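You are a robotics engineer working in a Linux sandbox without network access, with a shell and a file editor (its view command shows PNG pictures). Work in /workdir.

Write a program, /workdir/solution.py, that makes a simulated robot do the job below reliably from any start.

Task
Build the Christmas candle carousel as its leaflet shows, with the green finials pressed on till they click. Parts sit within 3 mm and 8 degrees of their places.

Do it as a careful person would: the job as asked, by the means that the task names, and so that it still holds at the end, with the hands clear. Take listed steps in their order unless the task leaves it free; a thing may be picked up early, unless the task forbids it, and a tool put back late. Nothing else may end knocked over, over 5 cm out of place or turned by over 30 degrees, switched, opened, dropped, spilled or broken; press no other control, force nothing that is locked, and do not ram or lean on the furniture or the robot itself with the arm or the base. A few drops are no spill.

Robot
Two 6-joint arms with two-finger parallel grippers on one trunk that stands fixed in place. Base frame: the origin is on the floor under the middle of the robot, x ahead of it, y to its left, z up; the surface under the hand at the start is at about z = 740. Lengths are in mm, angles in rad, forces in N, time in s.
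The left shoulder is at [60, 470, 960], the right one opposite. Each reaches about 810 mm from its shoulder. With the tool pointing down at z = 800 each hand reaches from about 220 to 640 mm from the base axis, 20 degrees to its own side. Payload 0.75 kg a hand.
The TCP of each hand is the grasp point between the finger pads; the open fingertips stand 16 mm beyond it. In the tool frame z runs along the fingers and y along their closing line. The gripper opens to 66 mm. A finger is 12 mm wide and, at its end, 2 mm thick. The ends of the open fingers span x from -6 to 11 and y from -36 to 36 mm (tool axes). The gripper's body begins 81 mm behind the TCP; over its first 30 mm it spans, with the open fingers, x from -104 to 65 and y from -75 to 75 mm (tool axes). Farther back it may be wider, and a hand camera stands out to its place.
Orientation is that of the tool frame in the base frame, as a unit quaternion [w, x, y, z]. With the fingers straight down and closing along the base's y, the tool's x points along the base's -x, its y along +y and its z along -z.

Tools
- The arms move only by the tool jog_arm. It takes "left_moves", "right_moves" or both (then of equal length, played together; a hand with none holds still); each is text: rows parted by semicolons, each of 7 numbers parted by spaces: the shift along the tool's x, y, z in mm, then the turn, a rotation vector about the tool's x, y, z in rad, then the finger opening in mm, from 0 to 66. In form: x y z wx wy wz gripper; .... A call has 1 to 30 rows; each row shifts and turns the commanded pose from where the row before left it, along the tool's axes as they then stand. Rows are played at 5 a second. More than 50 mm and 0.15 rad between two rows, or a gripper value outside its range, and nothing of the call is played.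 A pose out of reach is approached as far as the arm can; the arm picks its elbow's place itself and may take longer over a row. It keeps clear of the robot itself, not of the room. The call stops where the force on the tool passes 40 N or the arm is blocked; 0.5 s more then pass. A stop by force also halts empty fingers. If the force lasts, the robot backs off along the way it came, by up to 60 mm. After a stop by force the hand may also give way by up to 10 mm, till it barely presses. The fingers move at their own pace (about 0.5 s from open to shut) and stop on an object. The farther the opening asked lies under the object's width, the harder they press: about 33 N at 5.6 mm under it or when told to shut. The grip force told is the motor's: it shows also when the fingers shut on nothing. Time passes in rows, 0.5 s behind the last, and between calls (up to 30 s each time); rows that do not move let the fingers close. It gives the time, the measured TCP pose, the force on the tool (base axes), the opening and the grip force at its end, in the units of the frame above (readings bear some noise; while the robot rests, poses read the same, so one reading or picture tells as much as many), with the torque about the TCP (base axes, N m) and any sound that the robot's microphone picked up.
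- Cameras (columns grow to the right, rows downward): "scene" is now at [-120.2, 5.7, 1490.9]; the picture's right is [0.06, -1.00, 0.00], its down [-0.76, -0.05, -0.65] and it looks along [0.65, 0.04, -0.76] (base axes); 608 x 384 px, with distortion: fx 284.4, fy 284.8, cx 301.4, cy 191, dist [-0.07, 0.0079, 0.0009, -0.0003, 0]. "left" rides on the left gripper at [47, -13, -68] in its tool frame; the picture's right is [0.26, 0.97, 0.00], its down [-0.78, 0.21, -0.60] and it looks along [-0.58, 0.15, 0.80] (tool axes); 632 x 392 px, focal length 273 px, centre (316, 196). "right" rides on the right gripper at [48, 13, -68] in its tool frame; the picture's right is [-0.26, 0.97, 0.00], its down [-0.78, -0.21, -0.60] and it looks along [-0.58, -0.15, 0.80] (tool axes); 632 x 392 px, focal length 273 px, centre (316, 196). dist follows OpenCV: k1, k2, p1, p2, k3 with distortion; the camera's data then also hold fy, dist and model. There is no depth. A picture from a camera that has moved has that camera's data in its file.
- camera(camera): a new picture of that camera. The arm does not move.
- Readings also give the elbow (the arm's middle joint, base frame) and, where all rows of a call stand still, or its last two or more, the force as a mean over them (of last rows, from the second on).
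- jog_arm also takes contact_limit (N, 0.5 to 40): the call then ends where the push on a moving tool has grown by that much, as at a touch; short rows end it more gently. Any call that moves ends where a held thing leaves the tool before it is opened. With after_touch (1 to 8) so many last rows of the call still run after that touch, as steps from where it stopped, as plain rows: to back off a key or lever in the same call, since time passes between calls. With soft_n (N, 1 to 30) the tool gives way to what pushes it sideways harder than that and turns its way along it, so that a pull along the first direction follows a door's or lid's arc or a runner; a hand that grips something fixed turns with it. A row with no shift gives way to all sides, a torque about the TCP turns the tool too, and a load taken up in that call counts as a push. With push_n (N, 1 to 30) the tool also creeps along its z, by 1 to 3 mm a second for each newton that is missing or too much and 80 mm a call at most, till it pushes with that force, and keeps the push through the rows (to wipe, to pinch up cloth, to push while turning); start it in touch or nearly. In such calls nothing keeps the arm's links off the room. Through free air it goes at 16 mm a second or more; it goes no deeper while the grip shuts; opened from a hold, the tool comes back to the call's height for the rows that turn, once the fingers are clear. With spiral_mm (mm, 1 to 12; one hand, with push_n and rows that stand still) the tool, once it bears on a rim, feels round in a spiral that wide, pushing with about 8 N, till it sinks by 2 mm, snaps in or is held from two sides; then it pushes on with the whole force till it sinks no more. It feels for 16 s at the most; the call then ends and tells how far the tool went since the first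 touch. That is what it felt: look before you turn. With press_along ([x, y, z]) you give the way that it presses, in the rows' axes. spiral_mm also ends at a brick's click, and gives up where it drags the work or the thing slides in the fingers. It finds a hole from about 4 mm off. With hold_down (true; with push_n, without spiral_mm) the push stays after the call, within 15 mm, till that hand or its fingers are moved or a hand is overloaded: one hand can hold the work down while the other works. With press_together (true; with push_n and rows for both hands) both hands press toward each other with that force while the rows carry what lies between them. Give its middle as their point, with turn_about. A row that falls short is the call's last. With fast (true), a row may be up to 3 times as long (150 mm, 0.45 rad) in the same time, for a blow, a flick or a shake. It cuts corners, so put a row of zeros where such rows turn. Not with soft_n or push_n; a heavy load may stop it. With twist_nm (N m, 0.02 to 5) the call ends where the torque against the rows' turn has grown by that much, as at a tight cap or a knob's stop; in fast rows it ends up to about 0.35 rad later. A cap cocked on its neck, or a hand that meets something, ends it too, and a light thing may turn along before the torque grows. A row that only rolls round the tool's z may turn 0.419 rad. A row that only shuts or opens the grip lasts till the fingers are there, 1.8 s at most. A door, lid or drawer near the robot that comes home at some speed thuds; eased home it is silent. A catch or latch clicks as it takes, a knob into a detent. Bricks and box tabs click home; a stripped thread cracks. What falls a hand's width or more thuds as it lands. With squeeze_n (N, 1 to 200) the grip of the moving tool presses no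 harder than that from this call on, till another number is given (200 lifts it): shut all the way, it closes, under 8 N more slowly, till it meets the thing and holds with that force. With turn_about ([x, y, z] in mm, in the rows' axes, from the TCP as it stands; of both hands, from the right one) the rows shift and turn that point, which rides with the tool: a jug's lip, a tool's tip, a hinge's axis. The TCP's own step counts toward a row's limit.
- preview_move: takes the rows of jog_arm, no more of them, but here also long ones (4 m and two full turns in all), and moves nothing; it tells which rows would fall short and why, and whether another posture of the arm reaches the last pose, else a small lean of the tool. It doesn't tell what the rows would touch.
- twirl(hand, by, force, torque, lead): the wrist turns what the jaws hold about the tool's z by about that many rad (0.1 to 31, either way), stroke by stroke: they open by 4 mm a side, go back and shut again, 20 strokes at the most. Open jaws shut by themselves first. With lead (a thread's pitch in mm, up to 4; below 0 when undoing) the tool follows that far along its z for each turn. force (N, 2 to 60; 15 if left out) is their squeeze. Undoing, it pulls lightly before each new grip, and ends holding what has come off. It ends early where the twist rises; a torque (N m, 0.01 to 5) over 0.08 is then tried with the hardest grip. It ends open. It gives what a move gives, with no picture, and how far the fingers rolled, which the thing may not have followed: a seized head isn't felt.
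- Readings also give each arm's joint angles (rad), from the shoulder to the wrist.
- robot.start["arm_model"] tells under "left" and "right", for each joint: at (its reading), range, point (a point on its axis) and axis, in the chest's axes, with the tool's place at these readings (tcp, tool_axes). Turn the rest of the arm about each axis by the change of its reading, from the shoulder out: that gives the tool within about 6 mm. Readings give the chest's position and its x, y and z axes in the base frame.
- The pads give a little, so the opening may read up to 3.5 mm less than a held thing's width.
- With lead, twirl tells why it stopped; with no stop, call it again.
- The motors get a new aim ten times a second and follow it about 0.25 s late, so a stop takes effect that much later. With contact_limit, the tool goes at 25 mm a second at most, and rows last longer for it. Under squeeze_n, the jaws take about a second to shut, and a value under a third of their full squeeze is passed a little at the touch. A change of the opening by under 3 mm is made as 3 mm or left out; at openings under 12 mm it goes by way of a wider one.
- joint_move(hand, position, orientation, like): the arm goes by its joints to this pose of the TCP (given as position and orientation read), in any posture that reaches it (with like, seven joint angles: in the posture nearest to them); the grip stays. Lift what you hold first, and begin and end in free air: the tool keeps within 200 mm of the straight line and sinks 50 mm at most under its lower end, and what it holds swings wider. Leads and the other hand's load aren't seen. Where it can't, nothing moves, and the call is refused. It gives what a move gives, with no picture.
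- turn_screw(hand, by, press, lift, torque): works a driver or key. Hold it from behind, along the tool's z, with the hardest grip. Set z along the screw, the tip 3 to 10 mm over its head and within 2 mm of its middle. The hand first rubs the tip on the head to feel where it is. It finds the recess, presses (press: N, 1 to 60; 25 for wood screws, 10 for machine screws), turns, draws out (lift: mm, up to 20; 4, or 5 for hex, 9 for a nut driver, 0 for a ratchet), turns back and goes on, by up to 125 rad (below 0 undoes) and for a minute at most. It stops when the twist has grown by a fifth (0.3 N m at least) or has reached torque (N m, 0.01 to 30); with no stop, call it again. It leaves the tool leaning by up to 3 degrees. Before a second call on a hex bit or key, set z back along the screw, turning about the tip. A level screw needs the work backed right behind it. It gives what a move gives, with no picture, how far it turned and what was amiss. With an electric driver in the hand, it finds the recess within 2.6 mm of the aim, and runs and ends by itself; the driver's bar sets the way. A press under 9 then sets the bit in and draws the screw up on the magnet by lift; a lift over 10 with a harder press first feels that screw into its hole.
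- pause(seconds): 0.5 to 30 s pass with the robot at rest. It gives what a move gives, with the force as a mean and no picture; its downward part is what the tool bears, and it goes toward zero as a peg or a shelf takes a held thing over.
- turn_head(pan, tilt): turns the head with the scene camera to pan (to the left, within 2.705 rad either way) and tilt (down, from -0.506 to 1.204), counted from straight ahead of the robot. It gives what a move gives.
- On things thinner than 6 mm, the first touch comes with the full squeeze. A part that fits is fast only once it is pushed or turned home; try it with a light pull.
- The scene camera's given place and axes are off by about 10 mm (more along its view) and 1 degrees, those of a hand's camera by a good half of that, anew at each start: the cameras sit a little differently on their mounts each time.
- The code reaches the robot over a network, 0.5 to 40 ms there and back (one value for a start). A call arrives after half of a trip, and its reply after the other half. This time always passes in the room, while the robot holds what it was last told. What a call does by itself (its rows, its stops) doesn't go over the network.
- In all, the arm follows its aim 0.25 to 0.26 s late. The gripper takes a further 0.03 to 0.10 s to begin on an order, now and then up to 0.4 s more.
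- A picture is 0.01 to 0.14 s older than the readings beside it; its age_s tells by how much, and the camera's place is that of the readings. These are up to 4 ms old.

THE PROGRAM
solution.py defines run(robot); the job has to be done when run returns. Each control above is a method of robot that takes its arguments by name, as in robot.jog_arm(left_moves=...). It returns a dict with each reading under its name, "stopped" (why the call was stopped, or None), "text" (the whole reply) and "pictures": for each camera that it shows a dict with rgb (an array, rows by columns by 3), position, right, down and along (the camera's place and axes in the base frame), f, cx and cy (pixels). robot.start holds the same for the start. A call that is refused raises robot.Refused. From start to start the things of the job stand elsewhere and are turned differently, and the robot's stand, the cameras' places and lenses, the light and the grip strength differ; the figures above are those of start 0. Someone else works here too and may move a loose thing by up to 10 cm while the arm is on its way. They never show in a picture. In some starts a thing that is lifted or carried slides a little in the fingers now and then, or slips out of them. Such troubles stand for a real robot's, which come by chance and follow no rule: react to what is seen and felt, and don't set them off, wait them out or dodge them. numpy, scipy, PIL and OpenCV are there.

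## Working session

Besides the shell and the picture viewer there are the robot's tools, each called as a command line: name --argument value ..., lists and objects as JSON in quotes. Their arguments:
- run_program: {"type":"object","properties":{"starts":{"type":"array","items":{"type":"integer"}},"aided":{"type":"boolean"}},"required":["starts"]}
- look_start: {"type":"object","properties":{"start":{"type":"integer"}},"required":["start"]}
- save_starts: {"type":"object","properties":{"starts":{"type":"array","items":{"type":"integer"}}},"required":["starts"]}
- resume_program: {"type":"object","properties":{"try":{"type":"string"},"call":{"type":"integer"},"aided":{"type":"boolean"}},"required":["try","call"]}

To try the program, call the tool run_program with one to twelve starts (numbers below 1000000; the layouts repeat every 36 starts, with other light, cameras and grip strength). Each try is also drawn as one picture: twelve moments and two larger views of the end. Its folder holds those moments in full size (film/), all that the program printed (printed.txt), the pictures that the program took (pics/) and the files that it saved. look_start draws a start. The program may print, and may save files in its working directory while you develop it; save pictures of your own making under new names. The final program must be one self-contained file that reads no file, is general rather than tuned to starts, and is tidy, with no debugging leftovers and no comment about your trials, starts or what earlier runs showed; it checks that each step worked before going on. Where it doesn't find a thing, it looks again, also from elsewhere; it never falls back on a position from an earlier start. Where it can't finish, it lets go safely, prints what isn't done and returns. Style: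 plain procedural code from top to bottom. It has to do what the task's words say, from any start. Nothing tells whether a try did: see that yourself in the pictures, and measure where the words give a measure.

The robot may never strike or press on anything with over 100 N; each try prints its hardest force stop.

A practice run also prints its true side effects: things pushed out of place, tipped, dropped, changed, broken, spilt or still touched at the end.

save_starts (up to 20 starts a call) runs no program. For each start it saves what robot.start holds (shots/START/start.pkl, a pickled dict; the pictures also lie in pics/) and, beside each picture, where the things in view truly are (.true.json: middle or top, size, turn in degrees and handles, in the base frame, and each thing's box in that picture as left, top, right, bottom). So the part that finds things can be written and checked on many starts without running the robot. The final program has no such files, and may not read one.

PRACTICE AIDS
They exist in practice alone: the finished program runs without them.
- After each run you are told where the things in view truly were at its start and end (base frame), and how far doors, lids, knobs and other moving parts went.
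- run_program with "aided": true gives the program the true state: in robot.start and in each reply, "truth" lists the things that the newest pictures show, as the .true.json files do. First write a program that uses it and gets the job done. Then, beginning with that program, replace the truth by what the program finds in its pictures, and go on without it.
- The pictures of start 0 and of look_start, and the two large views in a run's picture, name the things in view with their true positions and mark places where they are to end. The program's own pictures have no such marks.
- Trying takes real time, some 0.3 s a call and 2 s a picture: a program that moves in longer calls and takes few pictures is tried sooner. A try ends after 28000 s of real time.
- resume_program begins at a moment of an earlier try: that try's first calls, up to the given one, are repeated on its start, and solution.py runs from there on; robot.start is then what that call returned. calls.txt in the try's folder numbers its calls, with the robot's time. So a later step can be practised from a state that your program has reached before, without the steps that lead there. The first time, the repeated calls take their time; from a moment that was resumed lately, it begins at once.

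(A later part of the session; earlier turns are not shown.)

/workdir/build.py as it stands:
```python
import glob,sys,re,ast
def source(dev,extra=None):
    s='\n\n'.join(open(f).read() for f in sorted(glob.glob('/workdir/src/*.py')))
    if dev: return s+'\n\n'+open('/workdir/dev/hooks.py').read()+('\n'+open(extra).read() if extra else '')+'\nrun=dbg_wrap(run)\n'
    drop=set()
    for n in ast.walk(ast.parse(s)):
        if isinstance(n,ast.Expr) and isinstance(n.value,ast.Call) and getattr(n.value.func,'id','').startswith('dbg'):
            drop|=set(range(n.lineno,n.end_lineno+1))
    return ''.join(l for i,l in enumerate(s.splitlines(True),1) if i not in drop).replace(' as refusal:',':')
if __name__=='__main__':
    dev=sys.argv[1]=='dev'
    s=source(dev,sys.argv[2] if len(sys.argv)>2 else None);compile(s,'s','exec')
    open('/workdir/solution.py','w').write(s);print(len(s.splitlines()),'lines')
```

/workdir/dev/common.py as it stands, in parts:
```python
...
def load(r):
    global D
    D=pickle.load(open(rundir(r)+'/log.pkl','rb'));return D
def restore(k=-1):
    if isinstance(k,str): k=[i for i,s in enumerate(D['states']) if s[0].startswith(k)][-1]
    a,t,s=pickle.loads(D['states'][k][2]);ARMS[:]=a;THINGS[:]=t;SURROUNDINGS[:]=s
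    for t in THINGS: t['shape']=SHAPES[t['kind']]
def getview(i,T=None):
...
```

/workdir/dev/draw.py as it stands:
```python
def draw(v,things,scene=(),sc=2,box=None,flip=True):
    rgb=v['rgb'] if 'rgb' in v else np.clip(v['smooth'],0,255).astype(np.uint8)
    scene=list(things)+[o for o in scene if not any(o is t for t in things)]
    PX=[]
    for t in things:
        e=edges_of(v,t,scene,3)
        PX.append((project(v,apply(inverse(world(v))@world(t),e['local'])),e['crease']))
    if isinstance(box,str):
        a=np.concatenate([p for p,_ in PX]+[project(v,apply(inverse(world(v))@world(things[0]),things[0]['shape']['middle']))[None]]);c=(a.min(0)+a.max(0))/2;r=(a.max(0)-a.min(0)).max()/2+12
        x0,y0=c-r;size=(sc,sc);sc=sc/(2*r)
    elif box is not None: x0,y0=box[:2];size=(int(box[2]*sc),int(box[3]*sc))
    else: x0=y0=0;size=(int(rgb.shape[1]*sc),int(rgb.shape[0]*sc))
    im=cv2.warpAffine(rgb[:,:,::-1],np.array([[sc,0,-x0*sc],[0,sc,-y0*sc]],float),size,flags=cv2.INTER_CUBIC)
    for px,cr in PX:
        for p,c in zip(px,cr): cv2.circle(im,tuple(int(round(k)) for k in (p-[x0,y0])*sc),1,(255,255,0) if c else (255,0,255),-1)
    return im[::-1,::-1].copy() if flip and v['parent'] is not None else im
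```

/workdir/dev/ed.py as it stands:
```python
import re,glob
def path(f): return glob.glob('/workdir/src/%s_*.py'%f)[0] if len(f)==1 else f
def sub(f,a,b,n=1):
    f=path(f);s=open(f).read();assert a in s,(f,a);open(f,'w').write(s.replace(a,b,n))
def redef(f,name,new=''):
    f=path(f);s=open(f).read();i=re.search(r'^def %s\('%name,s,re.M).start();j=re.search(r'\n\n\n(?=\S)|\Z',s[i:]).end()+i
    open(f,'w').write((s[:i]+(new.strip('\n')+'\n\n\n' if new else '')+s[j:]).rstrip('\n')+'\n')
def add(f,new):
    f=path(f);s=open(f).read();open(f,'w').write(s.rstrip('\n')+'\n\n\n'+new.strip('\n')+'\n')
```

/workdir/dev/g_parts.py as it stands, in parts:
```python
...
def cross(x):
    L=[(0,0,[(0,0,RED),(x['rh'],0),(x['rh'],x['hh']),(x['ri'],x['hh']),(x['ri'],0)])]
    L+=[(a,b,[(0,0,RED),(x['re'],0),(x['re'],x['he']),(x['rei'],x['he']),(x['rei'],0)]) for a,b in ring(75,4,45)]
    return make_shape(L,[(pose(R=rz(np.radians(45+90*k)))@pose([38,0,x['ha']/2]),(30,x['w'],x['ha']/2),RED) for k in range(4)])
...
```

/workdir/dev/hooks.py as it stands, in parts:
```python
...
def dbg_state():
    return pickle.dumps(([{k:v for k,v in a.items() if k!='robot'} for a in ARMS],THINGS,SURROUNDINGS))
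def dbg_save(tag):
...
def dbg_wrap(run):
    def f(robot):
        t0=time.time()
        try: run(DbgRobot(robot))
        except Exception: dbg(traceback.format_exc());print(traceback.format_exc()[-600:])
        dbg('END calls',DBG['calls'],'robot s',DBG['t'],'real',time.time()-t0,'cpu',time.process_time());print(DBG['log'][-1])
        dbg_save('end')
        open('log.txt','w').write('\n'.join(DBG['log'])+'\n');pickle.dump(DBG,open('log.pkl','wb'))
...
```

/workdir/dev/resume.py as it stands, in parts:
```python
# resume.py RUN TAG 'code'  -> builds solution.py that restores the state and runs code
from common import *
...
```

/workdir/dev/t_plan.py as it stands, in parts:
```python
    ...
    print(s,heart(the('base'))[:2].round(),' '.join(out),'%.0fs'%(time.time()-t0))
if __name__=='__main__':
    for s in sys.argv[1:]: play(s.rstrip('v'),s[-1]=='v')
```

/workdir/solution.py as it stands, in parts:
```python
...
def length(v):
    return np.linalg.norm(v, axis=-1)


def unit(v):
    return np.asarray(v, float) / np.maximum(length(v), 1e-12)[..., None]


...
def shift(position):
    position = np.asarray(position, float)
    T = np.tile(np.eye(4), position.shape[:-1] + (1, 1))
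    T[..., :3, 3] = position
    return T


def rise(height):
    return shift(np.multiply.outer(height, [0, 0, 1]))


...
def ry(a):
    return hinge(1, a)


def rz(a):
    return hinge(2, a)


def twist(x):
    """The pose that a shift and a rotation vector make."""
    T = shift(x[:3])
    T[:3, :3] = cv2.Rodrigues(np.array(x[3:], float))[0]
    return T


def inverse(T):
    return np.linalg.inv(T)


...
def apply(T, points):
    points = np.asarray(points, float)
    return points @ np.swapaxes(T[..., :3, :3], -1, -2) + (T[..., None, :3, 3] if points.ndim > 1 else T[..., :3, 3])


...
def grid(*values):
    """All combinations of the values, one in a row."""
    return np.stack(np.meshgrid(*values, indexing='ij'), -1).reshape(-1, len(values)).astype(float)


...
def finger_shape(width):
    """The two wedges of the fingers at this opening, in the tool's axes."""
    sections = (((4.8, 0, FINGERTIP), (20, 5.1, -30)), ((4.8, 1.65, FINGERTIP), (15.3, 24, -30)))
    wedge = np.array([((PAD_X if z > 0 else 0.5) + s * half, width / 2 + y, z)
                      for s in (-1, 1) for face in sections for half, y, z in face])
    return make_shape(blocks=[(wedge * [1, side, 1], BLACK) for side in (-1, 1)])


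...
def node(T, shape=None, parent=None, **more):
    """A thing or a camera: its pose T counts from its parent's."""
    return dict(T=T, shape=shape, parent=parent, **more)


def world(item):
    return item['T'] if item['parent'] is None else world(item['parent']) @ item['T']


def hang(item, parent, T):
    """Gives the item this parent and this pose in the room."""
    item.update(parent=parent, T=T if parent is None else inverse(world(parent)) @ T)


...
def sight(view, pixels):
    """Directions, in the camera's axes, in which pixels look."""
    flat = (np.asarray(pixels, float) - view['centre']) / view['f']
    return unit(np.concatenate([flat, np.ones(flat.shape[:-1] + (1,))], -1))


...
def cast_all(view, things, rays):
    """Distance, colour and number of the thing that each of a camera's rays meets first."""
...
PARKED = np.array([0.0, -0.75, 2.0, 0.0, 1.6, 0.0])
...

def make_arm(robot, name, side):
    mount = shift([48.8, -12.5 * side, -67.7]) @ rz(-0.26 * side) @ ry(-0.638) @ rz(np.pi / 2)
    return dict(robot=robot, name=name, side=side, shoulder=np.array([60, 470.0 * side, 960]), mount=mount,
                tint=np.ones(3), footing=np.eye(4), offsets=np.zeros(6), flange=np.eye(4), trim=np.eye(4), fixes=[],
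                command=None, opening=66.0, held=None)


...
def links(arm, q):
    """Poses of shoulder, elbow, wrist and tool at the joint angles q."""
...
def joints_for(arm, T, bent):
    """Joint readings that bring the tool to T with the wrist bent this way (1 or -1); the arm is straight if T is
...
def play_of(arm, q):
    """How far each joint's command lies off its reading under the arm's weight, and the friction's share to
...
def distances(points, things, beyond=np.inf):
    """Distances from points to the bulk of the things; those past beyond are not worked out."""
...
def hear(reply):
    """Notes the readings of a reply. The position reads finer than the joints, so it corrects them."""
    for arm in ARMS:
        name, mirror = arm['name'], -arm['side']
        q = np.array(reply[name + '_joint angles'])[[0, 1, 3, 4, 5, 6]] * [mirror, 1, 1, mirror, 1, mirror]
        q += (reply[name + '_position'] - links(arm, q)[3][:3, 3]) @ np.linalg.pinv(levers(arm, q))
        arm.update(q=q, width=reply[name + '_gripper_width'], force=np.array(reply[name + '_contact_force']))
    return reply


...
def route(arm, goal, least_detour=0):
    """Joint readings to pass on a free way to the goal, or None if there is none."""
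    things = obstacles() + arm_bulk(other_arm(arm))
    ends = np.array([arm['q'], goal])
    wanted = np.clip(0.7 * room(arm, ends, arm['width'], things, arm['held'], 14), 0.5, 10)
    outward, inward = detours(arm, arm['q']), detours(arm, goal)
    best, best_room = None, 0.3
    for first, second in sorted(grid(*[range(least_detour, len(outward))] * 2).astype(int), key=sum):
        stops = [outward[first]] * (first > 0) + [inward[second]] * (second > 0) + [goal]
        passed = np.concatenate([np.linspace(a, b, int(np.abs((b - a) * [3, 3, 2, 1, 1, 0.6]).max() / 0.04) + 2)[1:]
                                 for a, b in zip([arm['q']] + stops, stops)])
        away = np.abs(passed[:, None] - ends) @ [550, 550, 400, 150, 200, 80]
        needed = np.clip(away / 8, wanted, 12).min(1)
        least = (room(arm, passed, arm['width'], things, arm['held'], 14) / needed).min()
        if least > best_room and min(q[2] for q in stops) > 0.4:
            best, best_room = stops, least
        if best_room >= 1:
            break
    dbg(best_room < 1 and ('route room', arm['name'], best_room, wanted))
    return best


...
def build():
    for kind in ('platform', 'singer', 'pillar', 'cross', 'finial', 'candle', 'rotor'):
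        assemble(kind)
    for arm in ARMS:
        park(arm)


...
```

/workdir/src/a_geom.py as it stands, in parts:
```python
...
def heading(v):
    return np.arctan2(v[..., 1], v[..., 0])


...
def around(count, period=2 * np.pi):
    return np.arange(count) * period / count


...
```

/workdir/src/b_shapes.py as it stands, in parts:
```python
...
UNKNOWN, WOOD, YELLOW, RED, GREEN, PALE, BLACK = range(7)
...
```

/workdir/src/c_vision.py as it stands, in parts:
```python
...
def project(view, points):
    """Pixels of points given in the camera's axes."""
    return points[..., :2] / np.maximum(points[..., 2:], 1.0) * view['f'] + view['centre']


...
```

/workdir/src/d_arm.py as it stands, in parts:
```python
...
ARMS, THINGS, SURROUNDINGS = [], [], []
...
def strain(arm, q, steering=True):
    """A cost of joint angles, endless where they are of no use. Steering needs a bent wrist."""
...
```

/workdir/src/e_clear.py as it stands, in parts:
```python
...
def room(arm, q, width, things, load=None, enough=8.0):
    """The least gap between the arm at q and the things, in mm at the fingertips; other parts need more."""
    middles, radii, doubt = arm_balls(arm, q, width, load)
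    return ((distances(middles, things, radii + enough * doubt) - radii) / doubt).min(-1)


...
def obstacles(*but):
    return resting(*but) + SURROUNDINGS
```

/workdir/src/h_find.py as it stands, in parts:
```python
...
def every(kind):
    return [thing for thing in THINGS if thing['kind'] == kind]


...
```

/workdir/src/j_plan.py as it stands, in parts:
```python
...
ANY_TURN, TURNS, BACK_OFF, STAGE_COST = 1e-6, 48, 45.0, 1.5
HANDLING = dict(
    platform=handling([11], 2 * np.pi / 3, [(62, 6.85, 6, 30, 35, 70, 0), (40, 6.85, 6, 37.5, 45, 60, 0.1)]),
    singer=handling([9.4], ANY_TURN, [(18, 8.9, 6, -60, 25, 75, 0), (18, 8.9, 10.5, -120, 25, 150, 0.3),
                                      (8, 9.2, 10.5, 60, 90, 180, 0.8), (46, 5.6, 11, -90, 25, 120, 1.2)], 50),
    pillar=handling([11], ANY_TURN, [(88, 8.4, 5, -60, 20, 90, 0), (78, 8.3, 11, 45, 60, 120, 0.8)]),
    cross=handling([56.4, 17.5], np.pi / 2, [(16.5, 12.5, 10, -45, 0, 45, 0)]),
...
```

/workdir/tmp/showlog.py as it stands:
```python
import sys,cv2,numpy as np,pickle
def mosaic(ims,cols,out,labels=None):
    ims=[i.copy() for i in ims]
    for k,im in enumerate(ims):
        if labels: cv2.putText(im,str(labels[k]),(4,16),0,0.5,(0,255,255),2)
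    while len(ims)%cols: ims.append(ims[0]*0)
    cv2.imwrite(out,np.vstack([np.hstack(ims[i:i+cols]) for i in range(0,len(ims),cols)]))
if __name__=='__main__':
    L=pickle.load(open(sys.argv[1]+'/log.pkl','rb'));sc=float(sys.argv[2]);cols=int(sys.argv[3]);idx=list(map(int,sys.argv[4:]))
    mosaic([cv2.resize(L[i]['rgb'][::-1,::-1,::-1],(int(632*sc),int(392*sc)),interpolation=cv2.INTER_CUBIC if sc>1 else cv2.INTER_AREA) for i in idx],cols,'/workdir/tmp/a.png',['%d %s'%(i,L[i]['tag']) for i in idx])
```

```bash
cd /workdir && python3 - <<'EOF'
import sys;sys.path.insert(0,'dev')
from ed import *
sub('f',".astype(int), key=sum)",".astype(int).tolist(), key=sum)")
sub('dev/hooks.py',"print(traceback.format_exc()[-600:])","print(traceback.format_exc().splitlines()[-1])")
EOF
cat > dev/mock.py <<'EOF'
# mock.py RUN [fast] : plays solution on a kinematic stand-in built from that run's found state
import sys,os,pickle,copy,glob
sys.path.insert(0,'/workdir');import build
import common as C
from common import np,cv2,Rotation
class Mock:
    class Refused(Exception): pass
    def __init__(s,things,sur):
        s.th=things;s.sur=sur[:1];s.t=0;s.n=0;s.hook=lambda s:None
        s.arms=[C.make_arm(None,'left',1),C.make_arm(None,'right',-1)]
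        for a in s.arms: a.update(q=C.PARKED.copy(),width=66.,command=C.PARKED.copy())
        s.start=s.reply()
    def reply(s,text=''):
        s.n+=1;s.hook(s);r=dict(stopped=None,text=text,time=s.t)
        for a in s.arms:
            n,m=a['name'],-a['side'];T=C.links(a,a['q'])[3]
            if a['held']: C.hang(a['held'],None,T@a['rel'])
            r.update({n+'_joint angles':np.insert(a['q']*[m,1,1,m,1,m],2,0).tolist(),n+'_position':T[:3,3].tolist(),n+'_gripper_width':a['width'],n+'_contact_force':[0,0,0]})
        return r
    def go(s,a,c):
        a['command']=c;sag,fr=C.play_of(a,c);sag,fr=C.play_of(a,c-sag);a['q']=np.clip(a['q'],c-sag-fr,c-sag+fr)
    def pause(s,seconds): return s.reply()
    def turn_head(s,pan,tilt): return s.reply()
    def joint_move(s,hand,position,orientation,like):
        a=s.arms[hand=='right'];m=-a['side'];s.go(a,np.delete(like,2)*[m,1,1,m,1,m]);s.t+=2;return s.reply()
    def jog_arm(s,left_moves=None,right_moves=None,push_n=None,**k):
        a=s.arms[left_moves is None];T=C.links(a,a['command'])[3];rows=[np.array(x.split(),float) for x in (left_moves or right_moves).split(';')]
        assert len(rows)<=30
        for x in rows:
            assert C.length(x[:3])<=50 and C.length(x[3:6])<=.15 and 0<=x[6]<=66,x
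            T=T@C.twist(x[:6]);s.t+=.2
            if x[:6].any(): s.go(a,C.joints_for(a,T,np.sign(a['q'][4])))
        s.reply();T=C.links(a,a['q'])[3];s.t+=.5
        if x[6]>a['width']+1:
            p=a['held'];a.update(held=None,width=x[6])
            if p and p['kind']!='base' and C.length((C.world(p)-s.the('base')['T'])[:2,3])<100: C.hang(p,s.the('base'),C.rise(1)@C.world(p))
        elif x[6]<1 and not a['held']:
            pad=C.apply(T,[2.5,0,11]);p=min([t for t in s.th if t['kind'] not in('rack','board','leaflet')],key=lambda t:C.distances(pad,[t]));a['width']=0.
            if C.distances(pad,[p])<1:
                ys=np.arange(-33,33,.5);a.update(held=p,rel=C.inverse(T)@C.world(p),width=.5*(C.distances(pad+ys[:,None]*T[:3,1],[p])<.01).sum()-1)
        elif not a['held']: a['width']=x[6]
        return s.reply('sound: a click' if push_n else '')
    def the(s,k): return [t for t in s.th if t['kind']==k][0]
    def camera(s,camera):
        th=s.sur+s.th
        if camera=='scene': T=C.shift([-120,0,1490])@C.ry(.85+np.pi/2)@C.rz(-np.pi/2)
        else: a=s.arms[camera=='right'];tool=C.links(a,a['q'])[3];T=tool@a['mount'];th=th+[C.node(tool,C.finger_shape(a['width']))]
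        v=C.node(T,f=273.,centre=np.array([315.5,195.5]));rays=C.sight(v,C.grid(range(392),range(632))[:,::-1])
        d,c,o=C.cast_all(v,th,rays);P=(rays*np.minimum(d,3e3)[:,None]).reshape(392,632,3)
        n=C.unit(np.cross(np.gradient(P,axis=0),np.gradient(P,axis=1)))@T[:3,:3].T
        col=np.array([(120,110,105),(190,140,85),(200,160,50),(160,25,30),(35,90,35),(240,235,225),(20,20,20)],float)[c];col[o==0]=170
        rgb=col.reshape(392,632,3)*(.55+.45*np.clip(n@[-.3,.2,.93],0,1))[...,None]
        return dict(pictures={camera:dict(rgb=cv2.GaussianBlur(rgb,(0,0),.6).astype(np.uint8),f=273.,cx=316.,cy=196.,position=T[:3,3],right=T[:3,0],down=T[:3,1],along=T[:3,2])})
if __name__=='__main__':
    C.load(sys.argv[1]);C.restore('found');world=copy.deepcopy((C.THINGS,C.SURROUNDINGS))
    out='/workdir/runs/000_start'+sys.argv[1].split('_')[-1];os.makedirs(out,exist_ok=True);os.chdir(out)
    G={};exec(compile(build.source(True),'solution.py','exec'),G);open('solution.py','w').write(build.source(True))
    robot=Mock(*world)
    if len(sys.argv)>3: exec(open('/workdir/'+sys.argv[3]).read())
    if len(sys.argv)>2 and sys.argv[2]=='fast':
        def survey(r):
            G['ARMS'][:]=[G['make_arm'](r,'left',1),G['make_arm'](r,'right',-1)];G['hear'](r.pause(seconds=.5));G['THINGS'][:]=C.THINGS;G['SURROUNDINGS'][:]=C.SURROUNDINGS
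        G['survey']=survey
    G['run'](robot)
EOF
export OMP_NUM_THREADS=1; (time timeout 560 python3 dev/mock.py 15_0) 2>&1 | tail -8; ./lg 0_0 found | tail -30
```

```text
[c866 v269] END calls 866 robot s 948.30 real 225.64 cpu 226.77

real	3m46.178s
user	3m43.589s
sys	0m3.371s
[c797 v247] SAVE candle4
[c797 v247] plan candle total [0.29] direct [0.29] pick [0.12] seat [0.14 inf]
[c797 v247] hold candle left at [493. 437. 743.] lean 0 grasp 10 alpha 15 bent 1 open 30.00 cost 0.12
[c797 v247] hold candle left at [409. 190. 760.] lean 0 grasp 10 alpha 15 bent 1 open 30.00 cost 0.17
[c805 v248] approach candle 0.87 [0.35 -0.3 -0.57 0. -0. 0.]
[c808 v249] approach candle 0.90 [0.76 -0.54 -0.91 0. -0. -0.]
[c810 v249] gripped 12.50 14 [16.75 -0.01 61.11]
[c817 v251] measure candle 0.97 base 0.92 shift [-1.16 0.6 1.21 0.01 0.01 0.] off [-1.51 1.26 30.06 0.01 0.01 -0.] F [0 0 0]
[c820 v253] measure candle 0.96 base 0.91 shift [-0.05 -0.04 0.12 -0. -0. -0.] off [-0.04 -0.15 18.11 -0. -0. 0.] F [0 0 0]
[c823 v255] measure candle 0.98 base 0.92 shift [-0.09 0.05 0.47 -0. -0. 0.] off [0.01 0.12 6.07 -0. -0. 0.] F [0 0 0]
[c824 v255] down [0.04 -0.03 -0.99] [0 0 0]
[c828 v257] measure candle 0.96 base 0.90 shift [-0.09 0.07 -0.15 0. 0.01 0.] off [-0.09 0.07 -0.15 0. 0.01 -0.] F [0 0 0]
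[c828 v257] RESULT candle True 0.90 [-0.09 0.07 -0.15 0. 0.01 -0.]
[c828 v257] SAVE rotor0
[c836 v259] track rotor [(0.86), (0.86)] [470.81 -302.94 777.57] by [1.22 -0.13 -0.]
[c836 v259] examine rotor [470.8 -303.01 777.53] 1.16 0.86 moved [0.73 -0.36 -0.05]
[c836 v259] plan rotor total [1.09] direct [1.09] pick [0.06] seat [0.13 0.44]
[c836 v259] hold rotor right at [471. -303. 760.] lean 1 grasp 12 alpha 45 bent 1 open 33.80 cost 0.66
[c836 v259] hold rotor right at [446. 109. 915.] lean 0 grasp 12 alpha 45 bent 1 open 33.80 cost 0.44
[c841 v260] approach rotor 0.72 [0.11 0.17 0.26 0.01 0.01 0.01]
[c844 v261] approach rotor 0.71 [-0.01 -0.12 0.03 0.01 0.01 0.01]
[c846 v261] gripped 17.00 17.80 [20.91 0.02 28.4]
[c853 v263] measure rotor 0.82 base 0.95 shift [-0.24 -0.65 -0.27 0.01 -0. -0.] off [-0.06 -0.68 30.61 0.01 -0. -0.] F [0 0 0]
[c856 v265] measure rotor 0.82 base 0.93 shift [-0. -0. -0. 0. 0. -0.] off [-0.03 0.12 20.72 -0. -0. 0.] F [0 0 0]
[c859 v267] measure rotor 0.81 base 0.92 shift [-0.04 -0.04 -0.02 0. 0. -0.] off [-0.08 -0.08 7.99 0. -0. -0.] F [0 0 0]
[c860 v267] down [0.04 -0. -1.03] [0 0 0]
[c864 v269] measure rotor 0.81 base 0.94 shift [-0.08 -0.02 -0.05 0. 0. 0.] off [-0.08 -0.02 -0.05 0. 0. 0.] F [0 0 0]
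[c864 v269] RESULT rotor True 0.82 [-0.08 -0.02 -0.05 0. 0. 0.]
[c866 v269] END calls 866 robot s 948.30 real 225.64 cpu 226.77
[c866 v269] SAVE end
```

```bash
cd /workdir && python3 build.py dev
```

```text
1734 lines
```

run_program --starts '[0,5,16]'

```text
start 0: the program ran to its end; ended at 330 s after 277 calls; force stops 0; side effects: none; picture: runs/020_start0/film.png
truly, at the start (base frame, mm): turned pillar middle [554.0, 435.0, 811.0], turned -87.0 degrees; carousel candle middle [500.0, 432.0, 782.0], turned -87.0 degrees; turned pillar middle [557.0, 381.0, 811.0], turned -87.0 degrees; carousel candle middle [503.0, 378.0, 782.0], turned -87.0 degrees; turned pillar middle [560.0, 327.0, 811.0], turned -87.0 degrees; carousel candle middle [506.0, 324.0, 782.0], turned -87.0 degrees; turned pillar middle [564.0, 273.0, 811.0], turned -87.0 degrees; carousel candle middle [510.0, 270.0, 782.0], turned -87.0 degrees; carol singer middle [464.0, 386.0, 783.0], turned -158.0 degrees; carol singer middle [428.0, 491.0, 749.0], turned 1.0 degrees; carol singer middle [382.0, 279.0, 783.0], turned -100.0 degrees; carousel platform middle [552.0, -131.0, 831.0], turned -95.0 degrees; red top cross middle [380.0, -135.0, 769.0], turned -95.0 degrees; wooden rotor middle [471.0, -308.0, 777.0], turned -90.0 degrees; green finial middle [316.0, 496.0, 748.0], turned 109.0 degrees; green finial middle [380.0, 248.0, 766.0], turned 85.0 degrees
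truly, at the end (base frame, mm): turned pillar middle [554.0, 435.0, 811.0], turned -87.0 degrees; carousel candle middle [500.0, 432.0, 782.0], turned -87.0 degrees; turned pillar middle [557.0, 381.0, 811.0], turned -87.0 degrees; carousel candle middle [503.0, 378.0, 782.0], turned -87.0 degrees; turned pillar middle [560.0, 327.0, 811.0], turned -87.0 degrees; carousel candle middle [506.0, 324.0, 782.0], turned -87.0 degrees; turned pillar middle [564.0, 273.0, 811.0], turned -87.0 degrees; carousel candle middle [510.0, 270.0, 782.0], turned -87.0 degrees; carol singer middle [483.0, 116.0, 805.0], turned 13.0 degrees; carol singer middle [428.0, 491.0, 749.0], turned 1.0 degrees; carol singer middle [448.0, 75.0, 805.0], turned -135.0 degrees; carousel platform middle [454.0, 106.0, 846.0], turned -130.0 degrees; red top cross middle [380.0, -135.0, 769.0], turned -95.0 degrees; wooden rotor middle [471.0, -308.0, 777.0], turned -90.0 degrees; green finial middle [316.0, 496.0, 748.0], turned 109.0 degrees; green finial middle [382.0, 248.0, 766.0], turned 28.0 degrees
<run_path>.Trouble: there is no way to set a singer
[c277 v82] END calls 277 robot s 330.50 real 397.95 cpu 57.63

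start 5: the program ran to its end; ended at 409 s after 331 calls; force stops 0; side effects: carousel singer is still touched; picture: runs/020_start5/film.png
truly, at the start (base frame, mm): turned pillar middle [486.0, 336.0, 811.0], turned -90.0 degrees; carousel candle middle [432.0, 336.0, 782.0], turned -90.0 degrees; turned pillar middle [486.0, 282.0, 811.0], turned -90.0 degrees; carousel candle middle [432.0, 282.0, 782.0], turned -90.0 degrees; turned pillar middle [486.0, 228.0, 811.0], turned -90.0 degrees; carousel candle middle [432.0, 228.0, 782.0], turned -90.0 degrees; turned pillar middle [486.0, 174.0, 811.0], turned -90.0 degrees; carousel candle middle [432.0, 174.0, 782.0], turned -90.0 degrees; carol singer middle [318.0, 230.0, 783.0], turned 84.0 degrees; carol singer middle [364.0, 267.0, 783.0], turned 60.0 degrees; carol singer middle [379.0, 158.0, 783.0], turned 18.0 degrees; carousel platform middle [497.0, -192.0, 831.0], turned -83.0 degrees; red top cross middle [302.0, -257.0, 769.0], turned -26.0 degrees; wooden rotor middle [523.0, -377.0, 776.0], turned 22.0 degrees; green finial middle [369.0, 388.0, 748.0], turned 88.0 degrees; green finial middle [453.0, 374.0, 748.0], turned 83.0 degrees
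truly, at the end (base frame, mm): turned pillar middle [486.0, 336.0, 811.0], turned -90.0 degrees; carousel candle middle [432.0, 336.0, 782.0], turned -90.0 degrees; turned pillar middle [486.0, 282.0, 811.0], turned -90.0 degrees; carousel candle middle [432.0, 282.0, 782.0], turned -90.0 degrees; turned pillar middle [486.0, 228.0, 811.0], turned -90.0 degrees; carousel candle middle [432.0, 228.0, 782.0], turned -90.0 degrees; turned pillar middle [486.0, 174.0, 811.0], turned -90.0 degrees; carousel candle middle [432.0, 174.0, 782.0], turned -90.0 degrees; carol singer middle [318.0, 230.0, 783.0], turned 84.0 degrees; carol singer middle [323.0, 324.0, 1196.0], turned 60.0 degrees; carol singer middle [398.0, -30.0, 805.0], turned 82.0 degrees; carousel platform middle [405.0, 0.0, 846.0], turned -14.0 degrees; red top cross middle [302.0, -257.0, 769.0], turned -26.0 degrees; wooden rotor middle [523.0, -377.0, 776.0], turned 22.0 degrees; green finial middle [369.0, 388.0, 748.0], turned 88.0 degrees; green finial middle [453.0, 374.0, 748.0], turned 83.0 degrees
<run_path>.Trouble: there is no free way for the left arm
[c331 v90] END calls 331 robot s 409.30 real 439.17 cpu 50.65

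start 16: the program ran to its end; ended at 335 s after 292 calls; force stops 0; side effects: carousel singer is still touched; picture: runs/020_start16/film.png
truly, at the start (base frame, mm): turned pillar middle [586.0, 386.0, 811.0], turned -90.0 degrees; carousel candle middle [532.0, 386.0, 782.0], turned -90.0 degrees; turned pillar middle [586.0, 332.0, 811.0], turned -90.0 degrees; carousel candle middle [532.0, 332.0, 782.0], turned -90.0 degrees; turned pillar middle [586.0, 278.0, 811.0], turned -90.0 degrees; carousel candle middle [532.0, 278.0, 782.0], turned -90.0 degrees; turned pillar middle [586.0, 224.0, 811.0], turned -90.0 degrees; carousel candle middle [532.0, 224.0, 782.0], turned -90.0 degrees; carol singer middle [431.0, 249.0, 783.0], turned 3.0 degrees; carol singer middle [478.0, 305.0, 783.0], turned -90.0 degrees; carol singer middle [444.0, 293.0, 783.0], turned -173.0 degrees; carousel platform middle [575.0, -159.0, 831.0], turned -87.0 degrees; red top cross middle [371.0, -199.0, 769.0], turned -110.0 degrees; wooden rotor middle [574.0, -313.0, 776.0], turned 180.0 degrees; green finial middle [351.0, 371.0, 748.0], turned 127.0 degrees; green finial middle [401.0, 220.0, 766.0], turned 74.0 degrees
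truly, at the end (base frame, mm): turned pillar middle [586.0, 386.0, 811.0], turned -90.0 degrees; carousel candle middle [532.0, 386.0, 782.0], turned -90.0 degrees; turned pillar middle [586.0, 332.0, 811.0], turned -90.0 degrees; carousel candle middle [532.0, 332.0, 782.0], turned -90.0 degrees; turned pillar middle [586.0, 278.0, 811.0], turned -90.0 degrees; carousel candle middle [532.0, 278.0, 782.0], turned -90.0 degrees; turned pillar middle [586.0, 224.0, 811.0], turned -90.0 degrees; carousel candle middle [532.0, 224.0, 782.0], turned -90.0 degrees; carol singer middle [431.0, 249.0, 783.0], turned 3.0 degrees; carol singer middle [478.0, 305.0, 783.0], turned -90.0 degrees; carol singer middle [379.0, 319.0, 1124.0], turned -172.0 degrees; carousel platform middle [504.0, 54.0, 846.0], turned -10.0 degrees; red top cross middle [371.0, -199.0, 769.0], turned -110.0 degrees; wooden rotor middle [574.0, -313.0, 776.0], turned 180.0 degrees; green finial middle [351.0, 371.0, 748.0], turned 127.0 degrees; green finial middle [401.0, 220.0, 766.0], turned 74.0 degrees
<run_path>.Trouble: there is no free way for the left arm
[c292 v76] END calls 292 robot s 335.30 real 359.98 cpu 44.22
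```

```bash
cd /workdir && export W=150; X='settle\|track\|SAVE\|examine' ./lg 20_0 found; for s in 5 16; do echo; X='settle\|track\|SAVE\|approach\|measure\|stock' ./lg 20_$s found; done
```

```text
[c129 v38] hold cup left at [391. 113. 758.] lean 0 grasp 4 alpha 0 bent 1 open 36.40 cost 0.40
[c129 v38] hold cup left at [391. 113. 758.] lean 0 grasp 4 alpha 0 bent 1 open 36.40 cost 0.40
[c133 v39] approach cup 0.85 [-0.39 0.3 -0.7 -0. -0. -0.]
[c136 v40] approach cup 0.76 [-0.59 0.24 -0.72 -0. -0. -0.]
[c147 v42] base turned [4.08 -0.55 -0.29 -0. -0. -0.04]
[c157 v44] plan platform total [0.33] direct [0.33] pick [0.11] seat [0.17 0.12]
[c157 v44] hold platform right at [549. -127. 763.] lean 0 grasp 1 alpha 37 bent 1 open 29.70 cost 0.21
[c157 v44] hold platform right at [449. 110. 778.] lean 0 grasp 1 alpha 38 bent 1 open 29.70 cost 0.12
[c161 v45] approach platform 0.88 [0.58 0.35 -0.43 -0. 0. 0.]
[c165 v46] approach platform 0.87 [0.47 0.35 -0.53 -0. 0. 0.]
[c168 v46] gripped 12.80 13.70 [39.2 -0.64 54.1]
[c175 v48] measure platform 0.90 base 0.88 shift [-0.52 -0.21 0.65 -0.01 -0. -0.] off [-1.13 -1.85 27.26 -0.02 -0. -0.] F [-12.3 -16.8 0.9]
[c178 v50] measure platform 0.89 base 0.89 shift [-0.06 -0.04 0.1 -0. 0. 0.] off [-2.81 -1.75 11.94 -0.01 0.01 0.] F [-12.9 -17. 0.8]
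[c182 v52] measure platform 0.88 base 0.88 shift [-0.01 0.02 0.01 -0. 0. 0.] off [-1.06 -1.3 16.48 -0. 0.01 -0.] F [9.7 13.2 -5.5]
[c185 v54] measure platform 0.92 base 0.89 shift [0.13 0.05 0.06 0. -0.01 -0.] off [-0.42 0.15 2.2 0. -0. 0.01] F [-3. -3.9 3.9]
[c186 v54] down [-0.51 0.03 0.5] [-13.4 -19.1 4.1]
[c190 v56] measure platform 0.92 base 0.88 shift [-0.33 0.3 0.16 -0. 0. 0.] off [-0.33 0.3 0.16 -0. 0. 0.] F [14.6 22.1 -2.8]
[c190 v56] RESULT platform True 0.87 [-0.33 0.3 0.16 -0. 0. 0.]
[c211 v62] plan singer total [inf 1.36 1.1] direct [inf 1.36 1.1] pick [inf 0.24 0.24] seat [0.61 0.38]
[c211 v62] hold singer left at [378. 285. 757.] lean 1 grasp 14 alpha 45 bent 1 open 33.80 cost 0.49
[c211 v62] hold singer left at [444. 78. 778.] lean 0 grasp 14 alpha 45 bent 1 open 33.80 cost 0.61
[c216 v63] approach singer 0.76 [-2.46 -1.49 -0.89 0.01 0.01 -0.]
[c220 v64] approach singer 0.71 [-2.67 -2.26 -0.79 0.01 0.02 0.]
[c223 v64] gripped 17.00 17.80 [15.51 -0.46 18.76]
[c232 v66] measure singer 0.58 base 0.90 shift [-0.45 0.73 -0.18 0.01 0.01 -0.] off [-1.67 -0.21 27. 0.01 0.01 -0.] F [-10. 17.4 3.6]
[c235 v68] measure singer 0.59 base 0.88 shift [-0.06 -0.24 0.02 -0.01 0. -0.] off [-0.26 0.23 15.93 -0.01 0. 0.] F [-1.6 2.6 5.]
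[c238 v70] measure singer 0.61 base 0.85 shift [0.07 -0.05 0.02 0. -0. 0.] off [0.1 0.03 4.59 -0. -0. -0.] F [-3. 4.9 4.4]
[c239 v70] down [-0.37 0.65 0.47] [-7.7 13. 5.8]
[c243 v72] measure singer 0.77 base 0.89 shift [-0.24 0.47 0.46 0.02 -0. -0.06] off [-0.27 0.46 0.46 0.02 -0. -0.] F [0.7 -0.7 -8.1]
[c243 v72] RESULT singer True 0.84 [-0.27 0.46 0.46 0.02 -0. -0.]
[c243 v72] plan singer total [inf 0.99] direct [inf 0.99] pick [inf 0.24] seat [0.43 3.82]
[c243 v72] hold singer left at [456. 391. 757.] lean 1 grasp 14 alpha 45 bent 1 open 33.80 cost 0.56
[c243 v72] hold singer left at [477. 121. 778.] lean 0 grasp 14 alpha 45 bent 1 open 33.80 cost 0.43
[c250 v73] approach singer 0.75 [-0.05 0.23 -0.88 0.01 0. -0.]
[c253 v74] approach singer 0.70 [-0.01 0.36 -0.91 0.02 -0.01 0.]
[c256 v74] gripped 17.20 17.80 [14.96 -0.65 18.2]
[c259 v74] REFUSED left it found no way there; nothing moved [-0.44 0.78 0.85 -0.78 1.61 1.72]
[c266 v76] measure singer 0.59 base 0.86 shift [-0.47 0.33 0.05 -0.02 0.01 -0.] off [-1.23 -0.48 30.51 -0.02 0.02 -0.] F [2.8 -0.5 5.]
[c269 v78] measure singer 0.59 base 0.88 shift [-0.04 0.19 -0.02 0.01 -0. 0.] off [-0.65 0.33 16.58 0.01 0. 0.] F [-8.4 3. 5.5]
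[c272 v80] measure singer 0.59 base 0.88 shift [-0.11 -0.03 -0.03 0. 0. -0.] off [-0.11 -0.64 4.12 0. 0. -0.] F [-1.9 2.2 4.9]
[c273 v80] down [0.23 0.35 0.19] [-17.8 9.1 5.7]
[c277 v82] measure singer 0.65 base 0.89 shift [0.25 -0.11 -0.48 -0. 0. 0.01] off [0.25 -0.11 -0.48 -0. 0. 0.] F [-1.2 -0.5 -7.5]
[c277 v82] RESULT singer True 0.61 [0.25 -0.11 -0.48 -0. 0. 0.]
[c277 v82] plan singer total [inf] direct [inf] pick [inf] seat [0.36 1.26]
[c277 v82] Traceback (most recent call last):
<run_path>.Trouble: there is no way to set a singer
[c277 v82] END calls 277 robot s 330.50 real 397.95 cpu 57.63

[c122 v36] hold cup right at [350. 13. 758.] lean 0 grasp 4 alpha 0 bent 1 open 36.40 cost 0.40
[c122 v36] hold cup right at [350. 13. 758.] lean 0 grasp 4 alpha 0 bent 1 open 36.40 cost 0.40
[c142 v40] base turned [0.76 -17.21 -0.35 -0. 0. -0.19]
[c142 v40] hold cup right at [324. -23. 758.] lean 0 grasp 4 alpha 0 bent 1 open 36.40 cost 0.40
[c142 v40] hold cup right at [324. -23. 758.] lean 0 grasp 4 alpha 0 bent 1 open 36.40 cost 0.40
[c162 v44] base turned [0.83 -12.06 -0.14 -0. 0. -0.12]
[c162 v44] hold cup right at [324. -24. 758.] lean 0 grasp 4 alpha 0 bent 1 open 36.40 cost 0.40
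[c162 v44] hold cup right at [324. -24. 758.] lean 0 grasp 4 alpha 0 bent 1 open 36.40 cost 0.40
[c182 v48] base turned [0.66 -12.24 -0.42 -0. 0. -0.12]
[c182 v48] hold cup right at [324. -24. 758.] lean 0 grasp 4 alpha 0 bent 1 open 36.40 cost 0.40
[c182 v48] hold cup right at [324. -24. 758.] lean 0 grasp 4 alpha 0 bent 1 open 36.40 cost 0.40
[c202 v52] base turned [0.67 -11.82 -0.04 -0. 0. -0.12]
[c211 v54] examine platform [502.31 -188.14 802.78] 0.09 0.92 moved [-0.27 -0.2 0.05]
[c211 v54] plan platform total [0.31] direct [0.31] pick [0.19] seat [0.11 0.12]
[c211 v54] hold platform right at [502. -188. 763.] lean 0 grasp 0 alpha 30 bent 1 open 29.70 cost 0.19
[c211 v54] hold platform right at [409. 3. 778.] lean 0 grasp 0 alpha 30 bent 1 open 29.70 cost 0.12
[c223 v56] gripped 12.70 13.70 [33.99 0.26 59.53]
[c251 v70] down [-0.07 0.48 -0.03] [-3.7 -4.9 5.3]
[c255 v72] RESULT platform True 0.90 [0.27 0.09 0.06 0. -0. -0.]
[c262 v74] examine singer [366.66 269.77 770.33] 0.52 0.79 moved [0.27 0.08 0.31]
[c268 v76] examine singer [382.27 160.56 770.86] 0.72 0.84 moved [-0.06 0.25 1.14]
[c274 v78] examine singer [320.9 232.03 769.87] 0.25 0.84 moved [0.36 -0.42 -0.22]
[c274 v78] plan singer total [1.41 1.18 1.5] direct [1.41 1.18 1.5] pick [0.27 0.21 0.3] seat [0.98 0.47]
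[c274 v78] hold singer right at [382. 161. 757.] lean 1 grasp 14 alpha 45 bent 1 open 33.80 cost 0.71
[c274 v78] hold singer right at [401. -27. 778.] lean 0 grasp 14 alpha 45 bent 1 open 33.80 cost 0.47
[c287 v80] gripped 16.90 17.80 [14.61 0.97 18.25]
[c290 v80] REFUSED right it found no way there; nothing moved [0.65 0.08 1.62 1.05 0.94 -1.74]
[c304 v86] down [0.9 0.9 0.77] [-1.3 -0.1 6.]
[c308 v88] RESULT singer True 0.88 [0.84 -0.4 0.16 0. -0.01 -0.]
[c308 v88] plan singer total [1.02 1.11] direct [1.02 1.11] pick [0.27 0.3] seat [0.6 1.44]
[c308 v88] hold singer left at [367. 270. 756.] lean 1 grasp 14 alpha 45 bent -1 open 33.80 cost 0.43
[c308 v88] hold singer left at [438. 12. 778.] lean 0 grasp 14 alpha 45 bent 1 open 33.80 cost 0.60
[c322 v90] gripped 16.80 17.80 [16.9 -0.47 19.43]
[c325 v90] REFUSED left it found no way there; nothing moved [-0.63 0.78 1.05 -0.9 1.21 1.76]
[c327 v90] REFUSED left it found no way there; nothing moved [-0.63 0.78 1.05 -0.9 1.21 1.76]
[c329 v90] REFUSED left it found no way there; nothing moved [-0.63 0.79 0.84 -0.84 1.42 1.53]
[c331 v90] REFUSED left it found no way there; nothing moved [-0.53 0.78 0.96 -0.85 1.41 1.68]
[c331 v90] Traceback (most recent call last):
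<run_path>.Trouble: there is no free way for the left arm
[c331 v90] END calls 331 robot s 409.30 real 439.17 cpu 50.65

[c128 v36] hold cup left at [441. 60. 758.] lean 0 grasp 4 alpha 0 bent 1 open 36.40 cost 0.40
[c128 v36] hold cup left at [441. 60. 758.] lean 0 grasp 4 alpha 0 bent 1 open 36.40 cost 0.40
[c147 v40] base turned [4.42 -2.87 0.32 0. 0. -0.06]
[c147 v40] hold cup left at [417. 22. 759.] lean 0 grasp 4 alpha 0 bent 1 open 36.40 cost 0.47
[c147 v40] hold cup left at [417. 22. 759.] lean 0 grasp 4 alpha 0 bent 1 open 36.40 cost 0.47
[c166 v44] base turned [4.02 -2.67 0.07 -0. -0. -0.06]
[c166 v44] hold cup left at [416. 22. 758.] lean 0 grasp 4 alpha 0 bent 1 open 36.40 cost 0.46
[c166 v44] hold cup left at [416. 22. 758.] lean 0 grasp 4 alpha 0 bent 1 open 36.40 cost 0.46
[c184 v48] base turned [3.81 -2.52 0.35 0. 0. -0.06]
[c184 v48] hold cup left at [416. 22. 759.] lean 0 grasp 4 alpha 0 bent 1 open 36.40 cost 0.45
[c184 v48] hold cup left at [416. 22. 759.] lean 0 grasp 4 alpha 0 bent 1 open 36.40 cost 0.45
[c202 v52] base turned [3.28 -2.34 0.42 0. -0. -0.07]
[c210 v54] examine platform [570.81 -159.51 803.03] 0.08 0.90 moved [0.11 -0.04 -0.08]
[c210 v54] plan platform total [0.28] direct [0.28] pick [0.11] seat [0.1 0.08]
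[c210 v54] hold platform right at [571. -160. 763.] lean 0 grasp 1 alpha 38 bent 1 open 29.70 cost 0.20
[c210 v54] hold platform right at [499. 53. 779.] lean 0 grasp 1 alpha 37 bent 1 open 29.70 cost 0.08
[c222 v56] gripped 12.90 13.70 [39.76 0.63 54.83]
[c243 v66] down [0.58 0.78 0.39] [5.4 8.1 7.8]
[c247 v68] RESULT platform True 0.85 [0.01 -0.37 0.1 0. -0. -0.]
[c255 v70] examine singer [426.8 248.53 770.29] 0.36 0.78 moved [0.47 -0.33 -0.93]
[c263 v72] examine singer [439.92 292.98 770.45] 0.42 0.82 moved [0.23 0.28 0.1]
[c269 v74] examine singer [473.68 304.61 770.54] 0.22 0.86 moved [4.99 -0.65 -0.31]
[c269 v74] plan singer total [1.57 1.45 2.12] direct [1.57 1.45 2.12] pick [0.29 0.36 0.26] seat [1.04 0.4]
[c269 v74] hold singer left at [440. 293. 756.] lean 0 grasp 15 alpha 53 bent -1 open 33.80 cost 0.36
[c269 v74] hold singer left at [494. 23. 779.] lean 0 grasp 15 alpha 52 bent 1 open 26.80 cost 1.09
[c283 v76] gripped 17.10 17.80 [15.22 -0.41 17.09]
[c286 v76] REFUSED left it found no way there; nothing moved [-1.16 0.78 1.07 0.96 1.24 -1.75]
[c288 v76] REFUSED left it found no way there; nothing moved [-1.16 0.78 1.07 0.96 1.24 -1.75]
[c290 v76] REFUSED left it found no way there; nothing moved [-1.05 0.62 1.09 1.02 1.08 -1.81]
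[c292 v76] REFUSED left it found no way there; nothing moved [-1.16 0.78 1.07 0.96 1.24 -1.75]
[c292 v76] Traceback (most recent call last):
<run_path>.Trouble: there is no free way for the left arm
[c292 v76] END calls 292 robot s 335.30 real 359.98 cpu 44.22
```

```bash
cd /workdir && grep -h cloth runs/020*/log.txt; X='settle' ./lg 20_5 'c223' | head -9;  X='settle' ./lg 20_16 'c222' | head -7; cat > tmp/an.py <<'EOF'
import sys;sys.path.insert(0,'dev')
from common import *
D=load('20_0');restore()
p=[s for s in every('singer') if s['seat'] is None][0];T=world(p);print(T)
T=T@rz(heading(T[2]));at=T@rz(around(TURNS))[:,None]@HANDLING['singer']['grasps']
i,j=np.unravel_index(at[...,2,2].argmin(),at.shape[:2]);print(i,j,at[i,j])
for b in (1,-1):
    q=joints_for(ARMS[0],at[i,j],b);print(q,strain(ARMS[0],q),[(t.get('kind'),round(float(room(ARMS[0],q,25,[t])),1)) for t in obstacles(p) if room(ARMS[0],q,25,[t])<7.9])
EOF
python3 tmp/an.py
```

```text
[c123 v36] cloth 100 (array([420., 496., 750.]), array([644., 672., 840.]))
[c128 v36] cloth 75 (array([516., 480., 750.]), array([692., 624., 840.]))
[c122 v36] cloth 93 (array([420., 432., 750.]), array([612., 576., 840.]))
[c223 v56] gripped 12.70 13.70 [33.99 0.26 59.53]
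[c230 v58] measure platform 0.92 base 0.90 shift [0.56 -0.53 -0.06 -0.01 -0. 0.] off [0.27 2.69 26.4 0. -0.01 0.] F [-10.4 -11.4 0.3]
[c233 v60] measure platform 0.91 base 0.91 shift [-0.01 0.01 -0.02 -0. -0. -0.] off [-0.2 1.04 15.34 0. -0. -0.] F [-6.7 -8.8 3.3]
[c236 v62] measure platform 0.91 base 0.92 shift [-0.58 1.28 0.09 0.02 0.01 -0.] off [0.46 -0.87 9.34 0.01 0.01 0.] F [2.3 2.1 8.1]
[c240 v64] measure platform 0.92 base 0.90 shift [-0.02 -0.06 -0.05 -0. 0. 0.] off [0.52 0.64 17.51 0.01 0. 0.] F [12.5 14.8 -4.4]
[c243 v66] measure platform 0.92 base 0.90 shift [-0.25 1.4 0.09 0.02 0. -0.] off [-0.53 -0.77 9.39 0.01 0. -0.01] F [2.1 1.3 8.]
[c247 v68] measure platform 0.91 base 0.90 shift [-0.01 -0.12 -0.08 0. 0. 0.] off [-0.2 -0.32 17.78 0. 0. 0.] F [12.2 15.6 -4.6]
[c250 v70] measure platform 0.93 base 0.91 shift [-0.03 0.1 0.08 -0. 0. -0.] off [0.02 -0.28 3.51 -0. 0. 0.] F [1. 1.6 4.]
[c251 v70] down [-0.07 0.48 -0.03] [-3.7 -4.9 5.3]
[c222 v56] gripped 12.90 13.70 [39.76 0.63 54.83]
[c229 v58] measure platform 0.90 base 0.95 shift [-0.39 -0.77 -0.3 0. 0. 0.] off [0.37 0.3 26.05 0.01 -0. 0.] F [-14.9 -17.1 -0.1]
[c232 v60] measure platform 0.85 base 0.93 shift [-0.02 -0.06 0.01 -0. 0. 0.] off [-0.67 0.14 14.56 0. 0. 0.] F [3.5 2.1 3.4]
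[c235 v62] measure platform 0.87 base 0.93 shift [0.05 1.1 0.11 0.02 -0. -0.01] off [-0.47 -0.46 9.19 0.01 0. -0.] F [-3. -4.8 7.4]
[c239 v64] measure platform 0.86 base 0.92 shift [0. -0.04 -0.06 0. 0. -0.] off [-0.17 -0.01 16.13 0.01 0. -0.01] F [13.9 16.8 -5.3]
[c242 v66] measure platform 0.86 base 0.91 shift [-0.06 0.54 0.08 0.01 0. -0.] off [-0.04 0.34 4.59 0.01 -0. -0.] F [0. 0.7 4.1]
[c243 v66] down [0.58 0.78 0.39] [5.4 8.1 7.8]
[[  0.06  -1.    -0.06 420.92]
 [ -0.01  -0.06   1.   469.97]
 [ -1.    -0.06  -0.01 747.56]
 [  0.     0.     0.     1.  ]]
0 23 [[ -0.06   1.     0.   419.96]
 [  1.     0.06  -0.01 485.55]
 [ -0.01  -0.    -1.   757.9 ]
 [  0.     0.     0.     1.  ]]
[ 0.04  0.45  2.07 -0.04  0.57  1.53] 0.07040227978660384 [(None, 1.7), (None, -8.6)]
[ 0.04  0.45  2.07  3.11 -0.66 -1.61] inf [(None, 1.7), (None, -8.6)]
```

```bash
cd /workdir && cat > tmp/an.py <<'EOF'
import sys;sys.path.insert(0,'dev')
from common import *
maps=[]
for r in ('20_0','20_5','20_16'):
    D=load(r);restore('found');b=SURROUNDINGS[-1]['shape']['bulk'];H=np.zeros((16,14),int)
    H[((b[:,0]-b[:,0].min())//16).astype(int),((b[:,1]-b[:,1].min())//16).astype(int)]=(b[:,6]-740)//10
    maps.append([''.join('.123456789X'[int(h)] for h in row) for row in H[::-1,::-1]])
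for l in zip(*maps): print('   '.join(l))
D=load('20_0');restore('found');ims=[]
b=SURROUNDINGS[-1]['shape']['bulk']
for i in (30,31,33,34,35,36):
    v=getview(i);im=v['rgb'].copy();m=(v['colours']>>YELLOW)&1;im[cv2.morphologyEx(m,cv2.MORPH_GRADIENT,np.ones((3,3)))>0]=(0,255,255)
    for p in project(v,apply(inverse(world(v)),b[:,[0,1,6]]-[0,0,5])): cv2.circle(im,tuple(np.clip(p,-99,999).astype(int).tolist()),2,(255,0,255),-1)
    ims.append(cv2.resize(im,(420,260),interpolation=cv2.INTER_AREA))
mosaic(ims,3,'tmp/a.png',['']*6)
EOF
python3 tmp/an.py
```

```text
..............   ..............   ..............
.....122......   ..............   ..............
....233441....   ..............   ..............
...1345665....   .........11...   ..............
..134677776...   .......1233...   .........1....
..2457899985..   ......134554..   .......2.15...
..35689XXXX7..   .....13467776.   .......22277..
..2578XXXXX9..   .....246788885   .......128888.
..2468XXXXX...   ....245789XX98   .......123XX96
..14679XXXX...   ....14689XXXX9   ....1.12344XX9
...35689XXX...   ....1368XXXXXX   ....1312345678
.....27X89X...   ....13589XXXXX   .....352445678
......2456....   .....45799XXX.   .....246656789
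.......121..9X   ......468XXXX.   ......3578678.
............XX   ........358XX.   ........36889.
............9X   ........1468..   ........1356..
```

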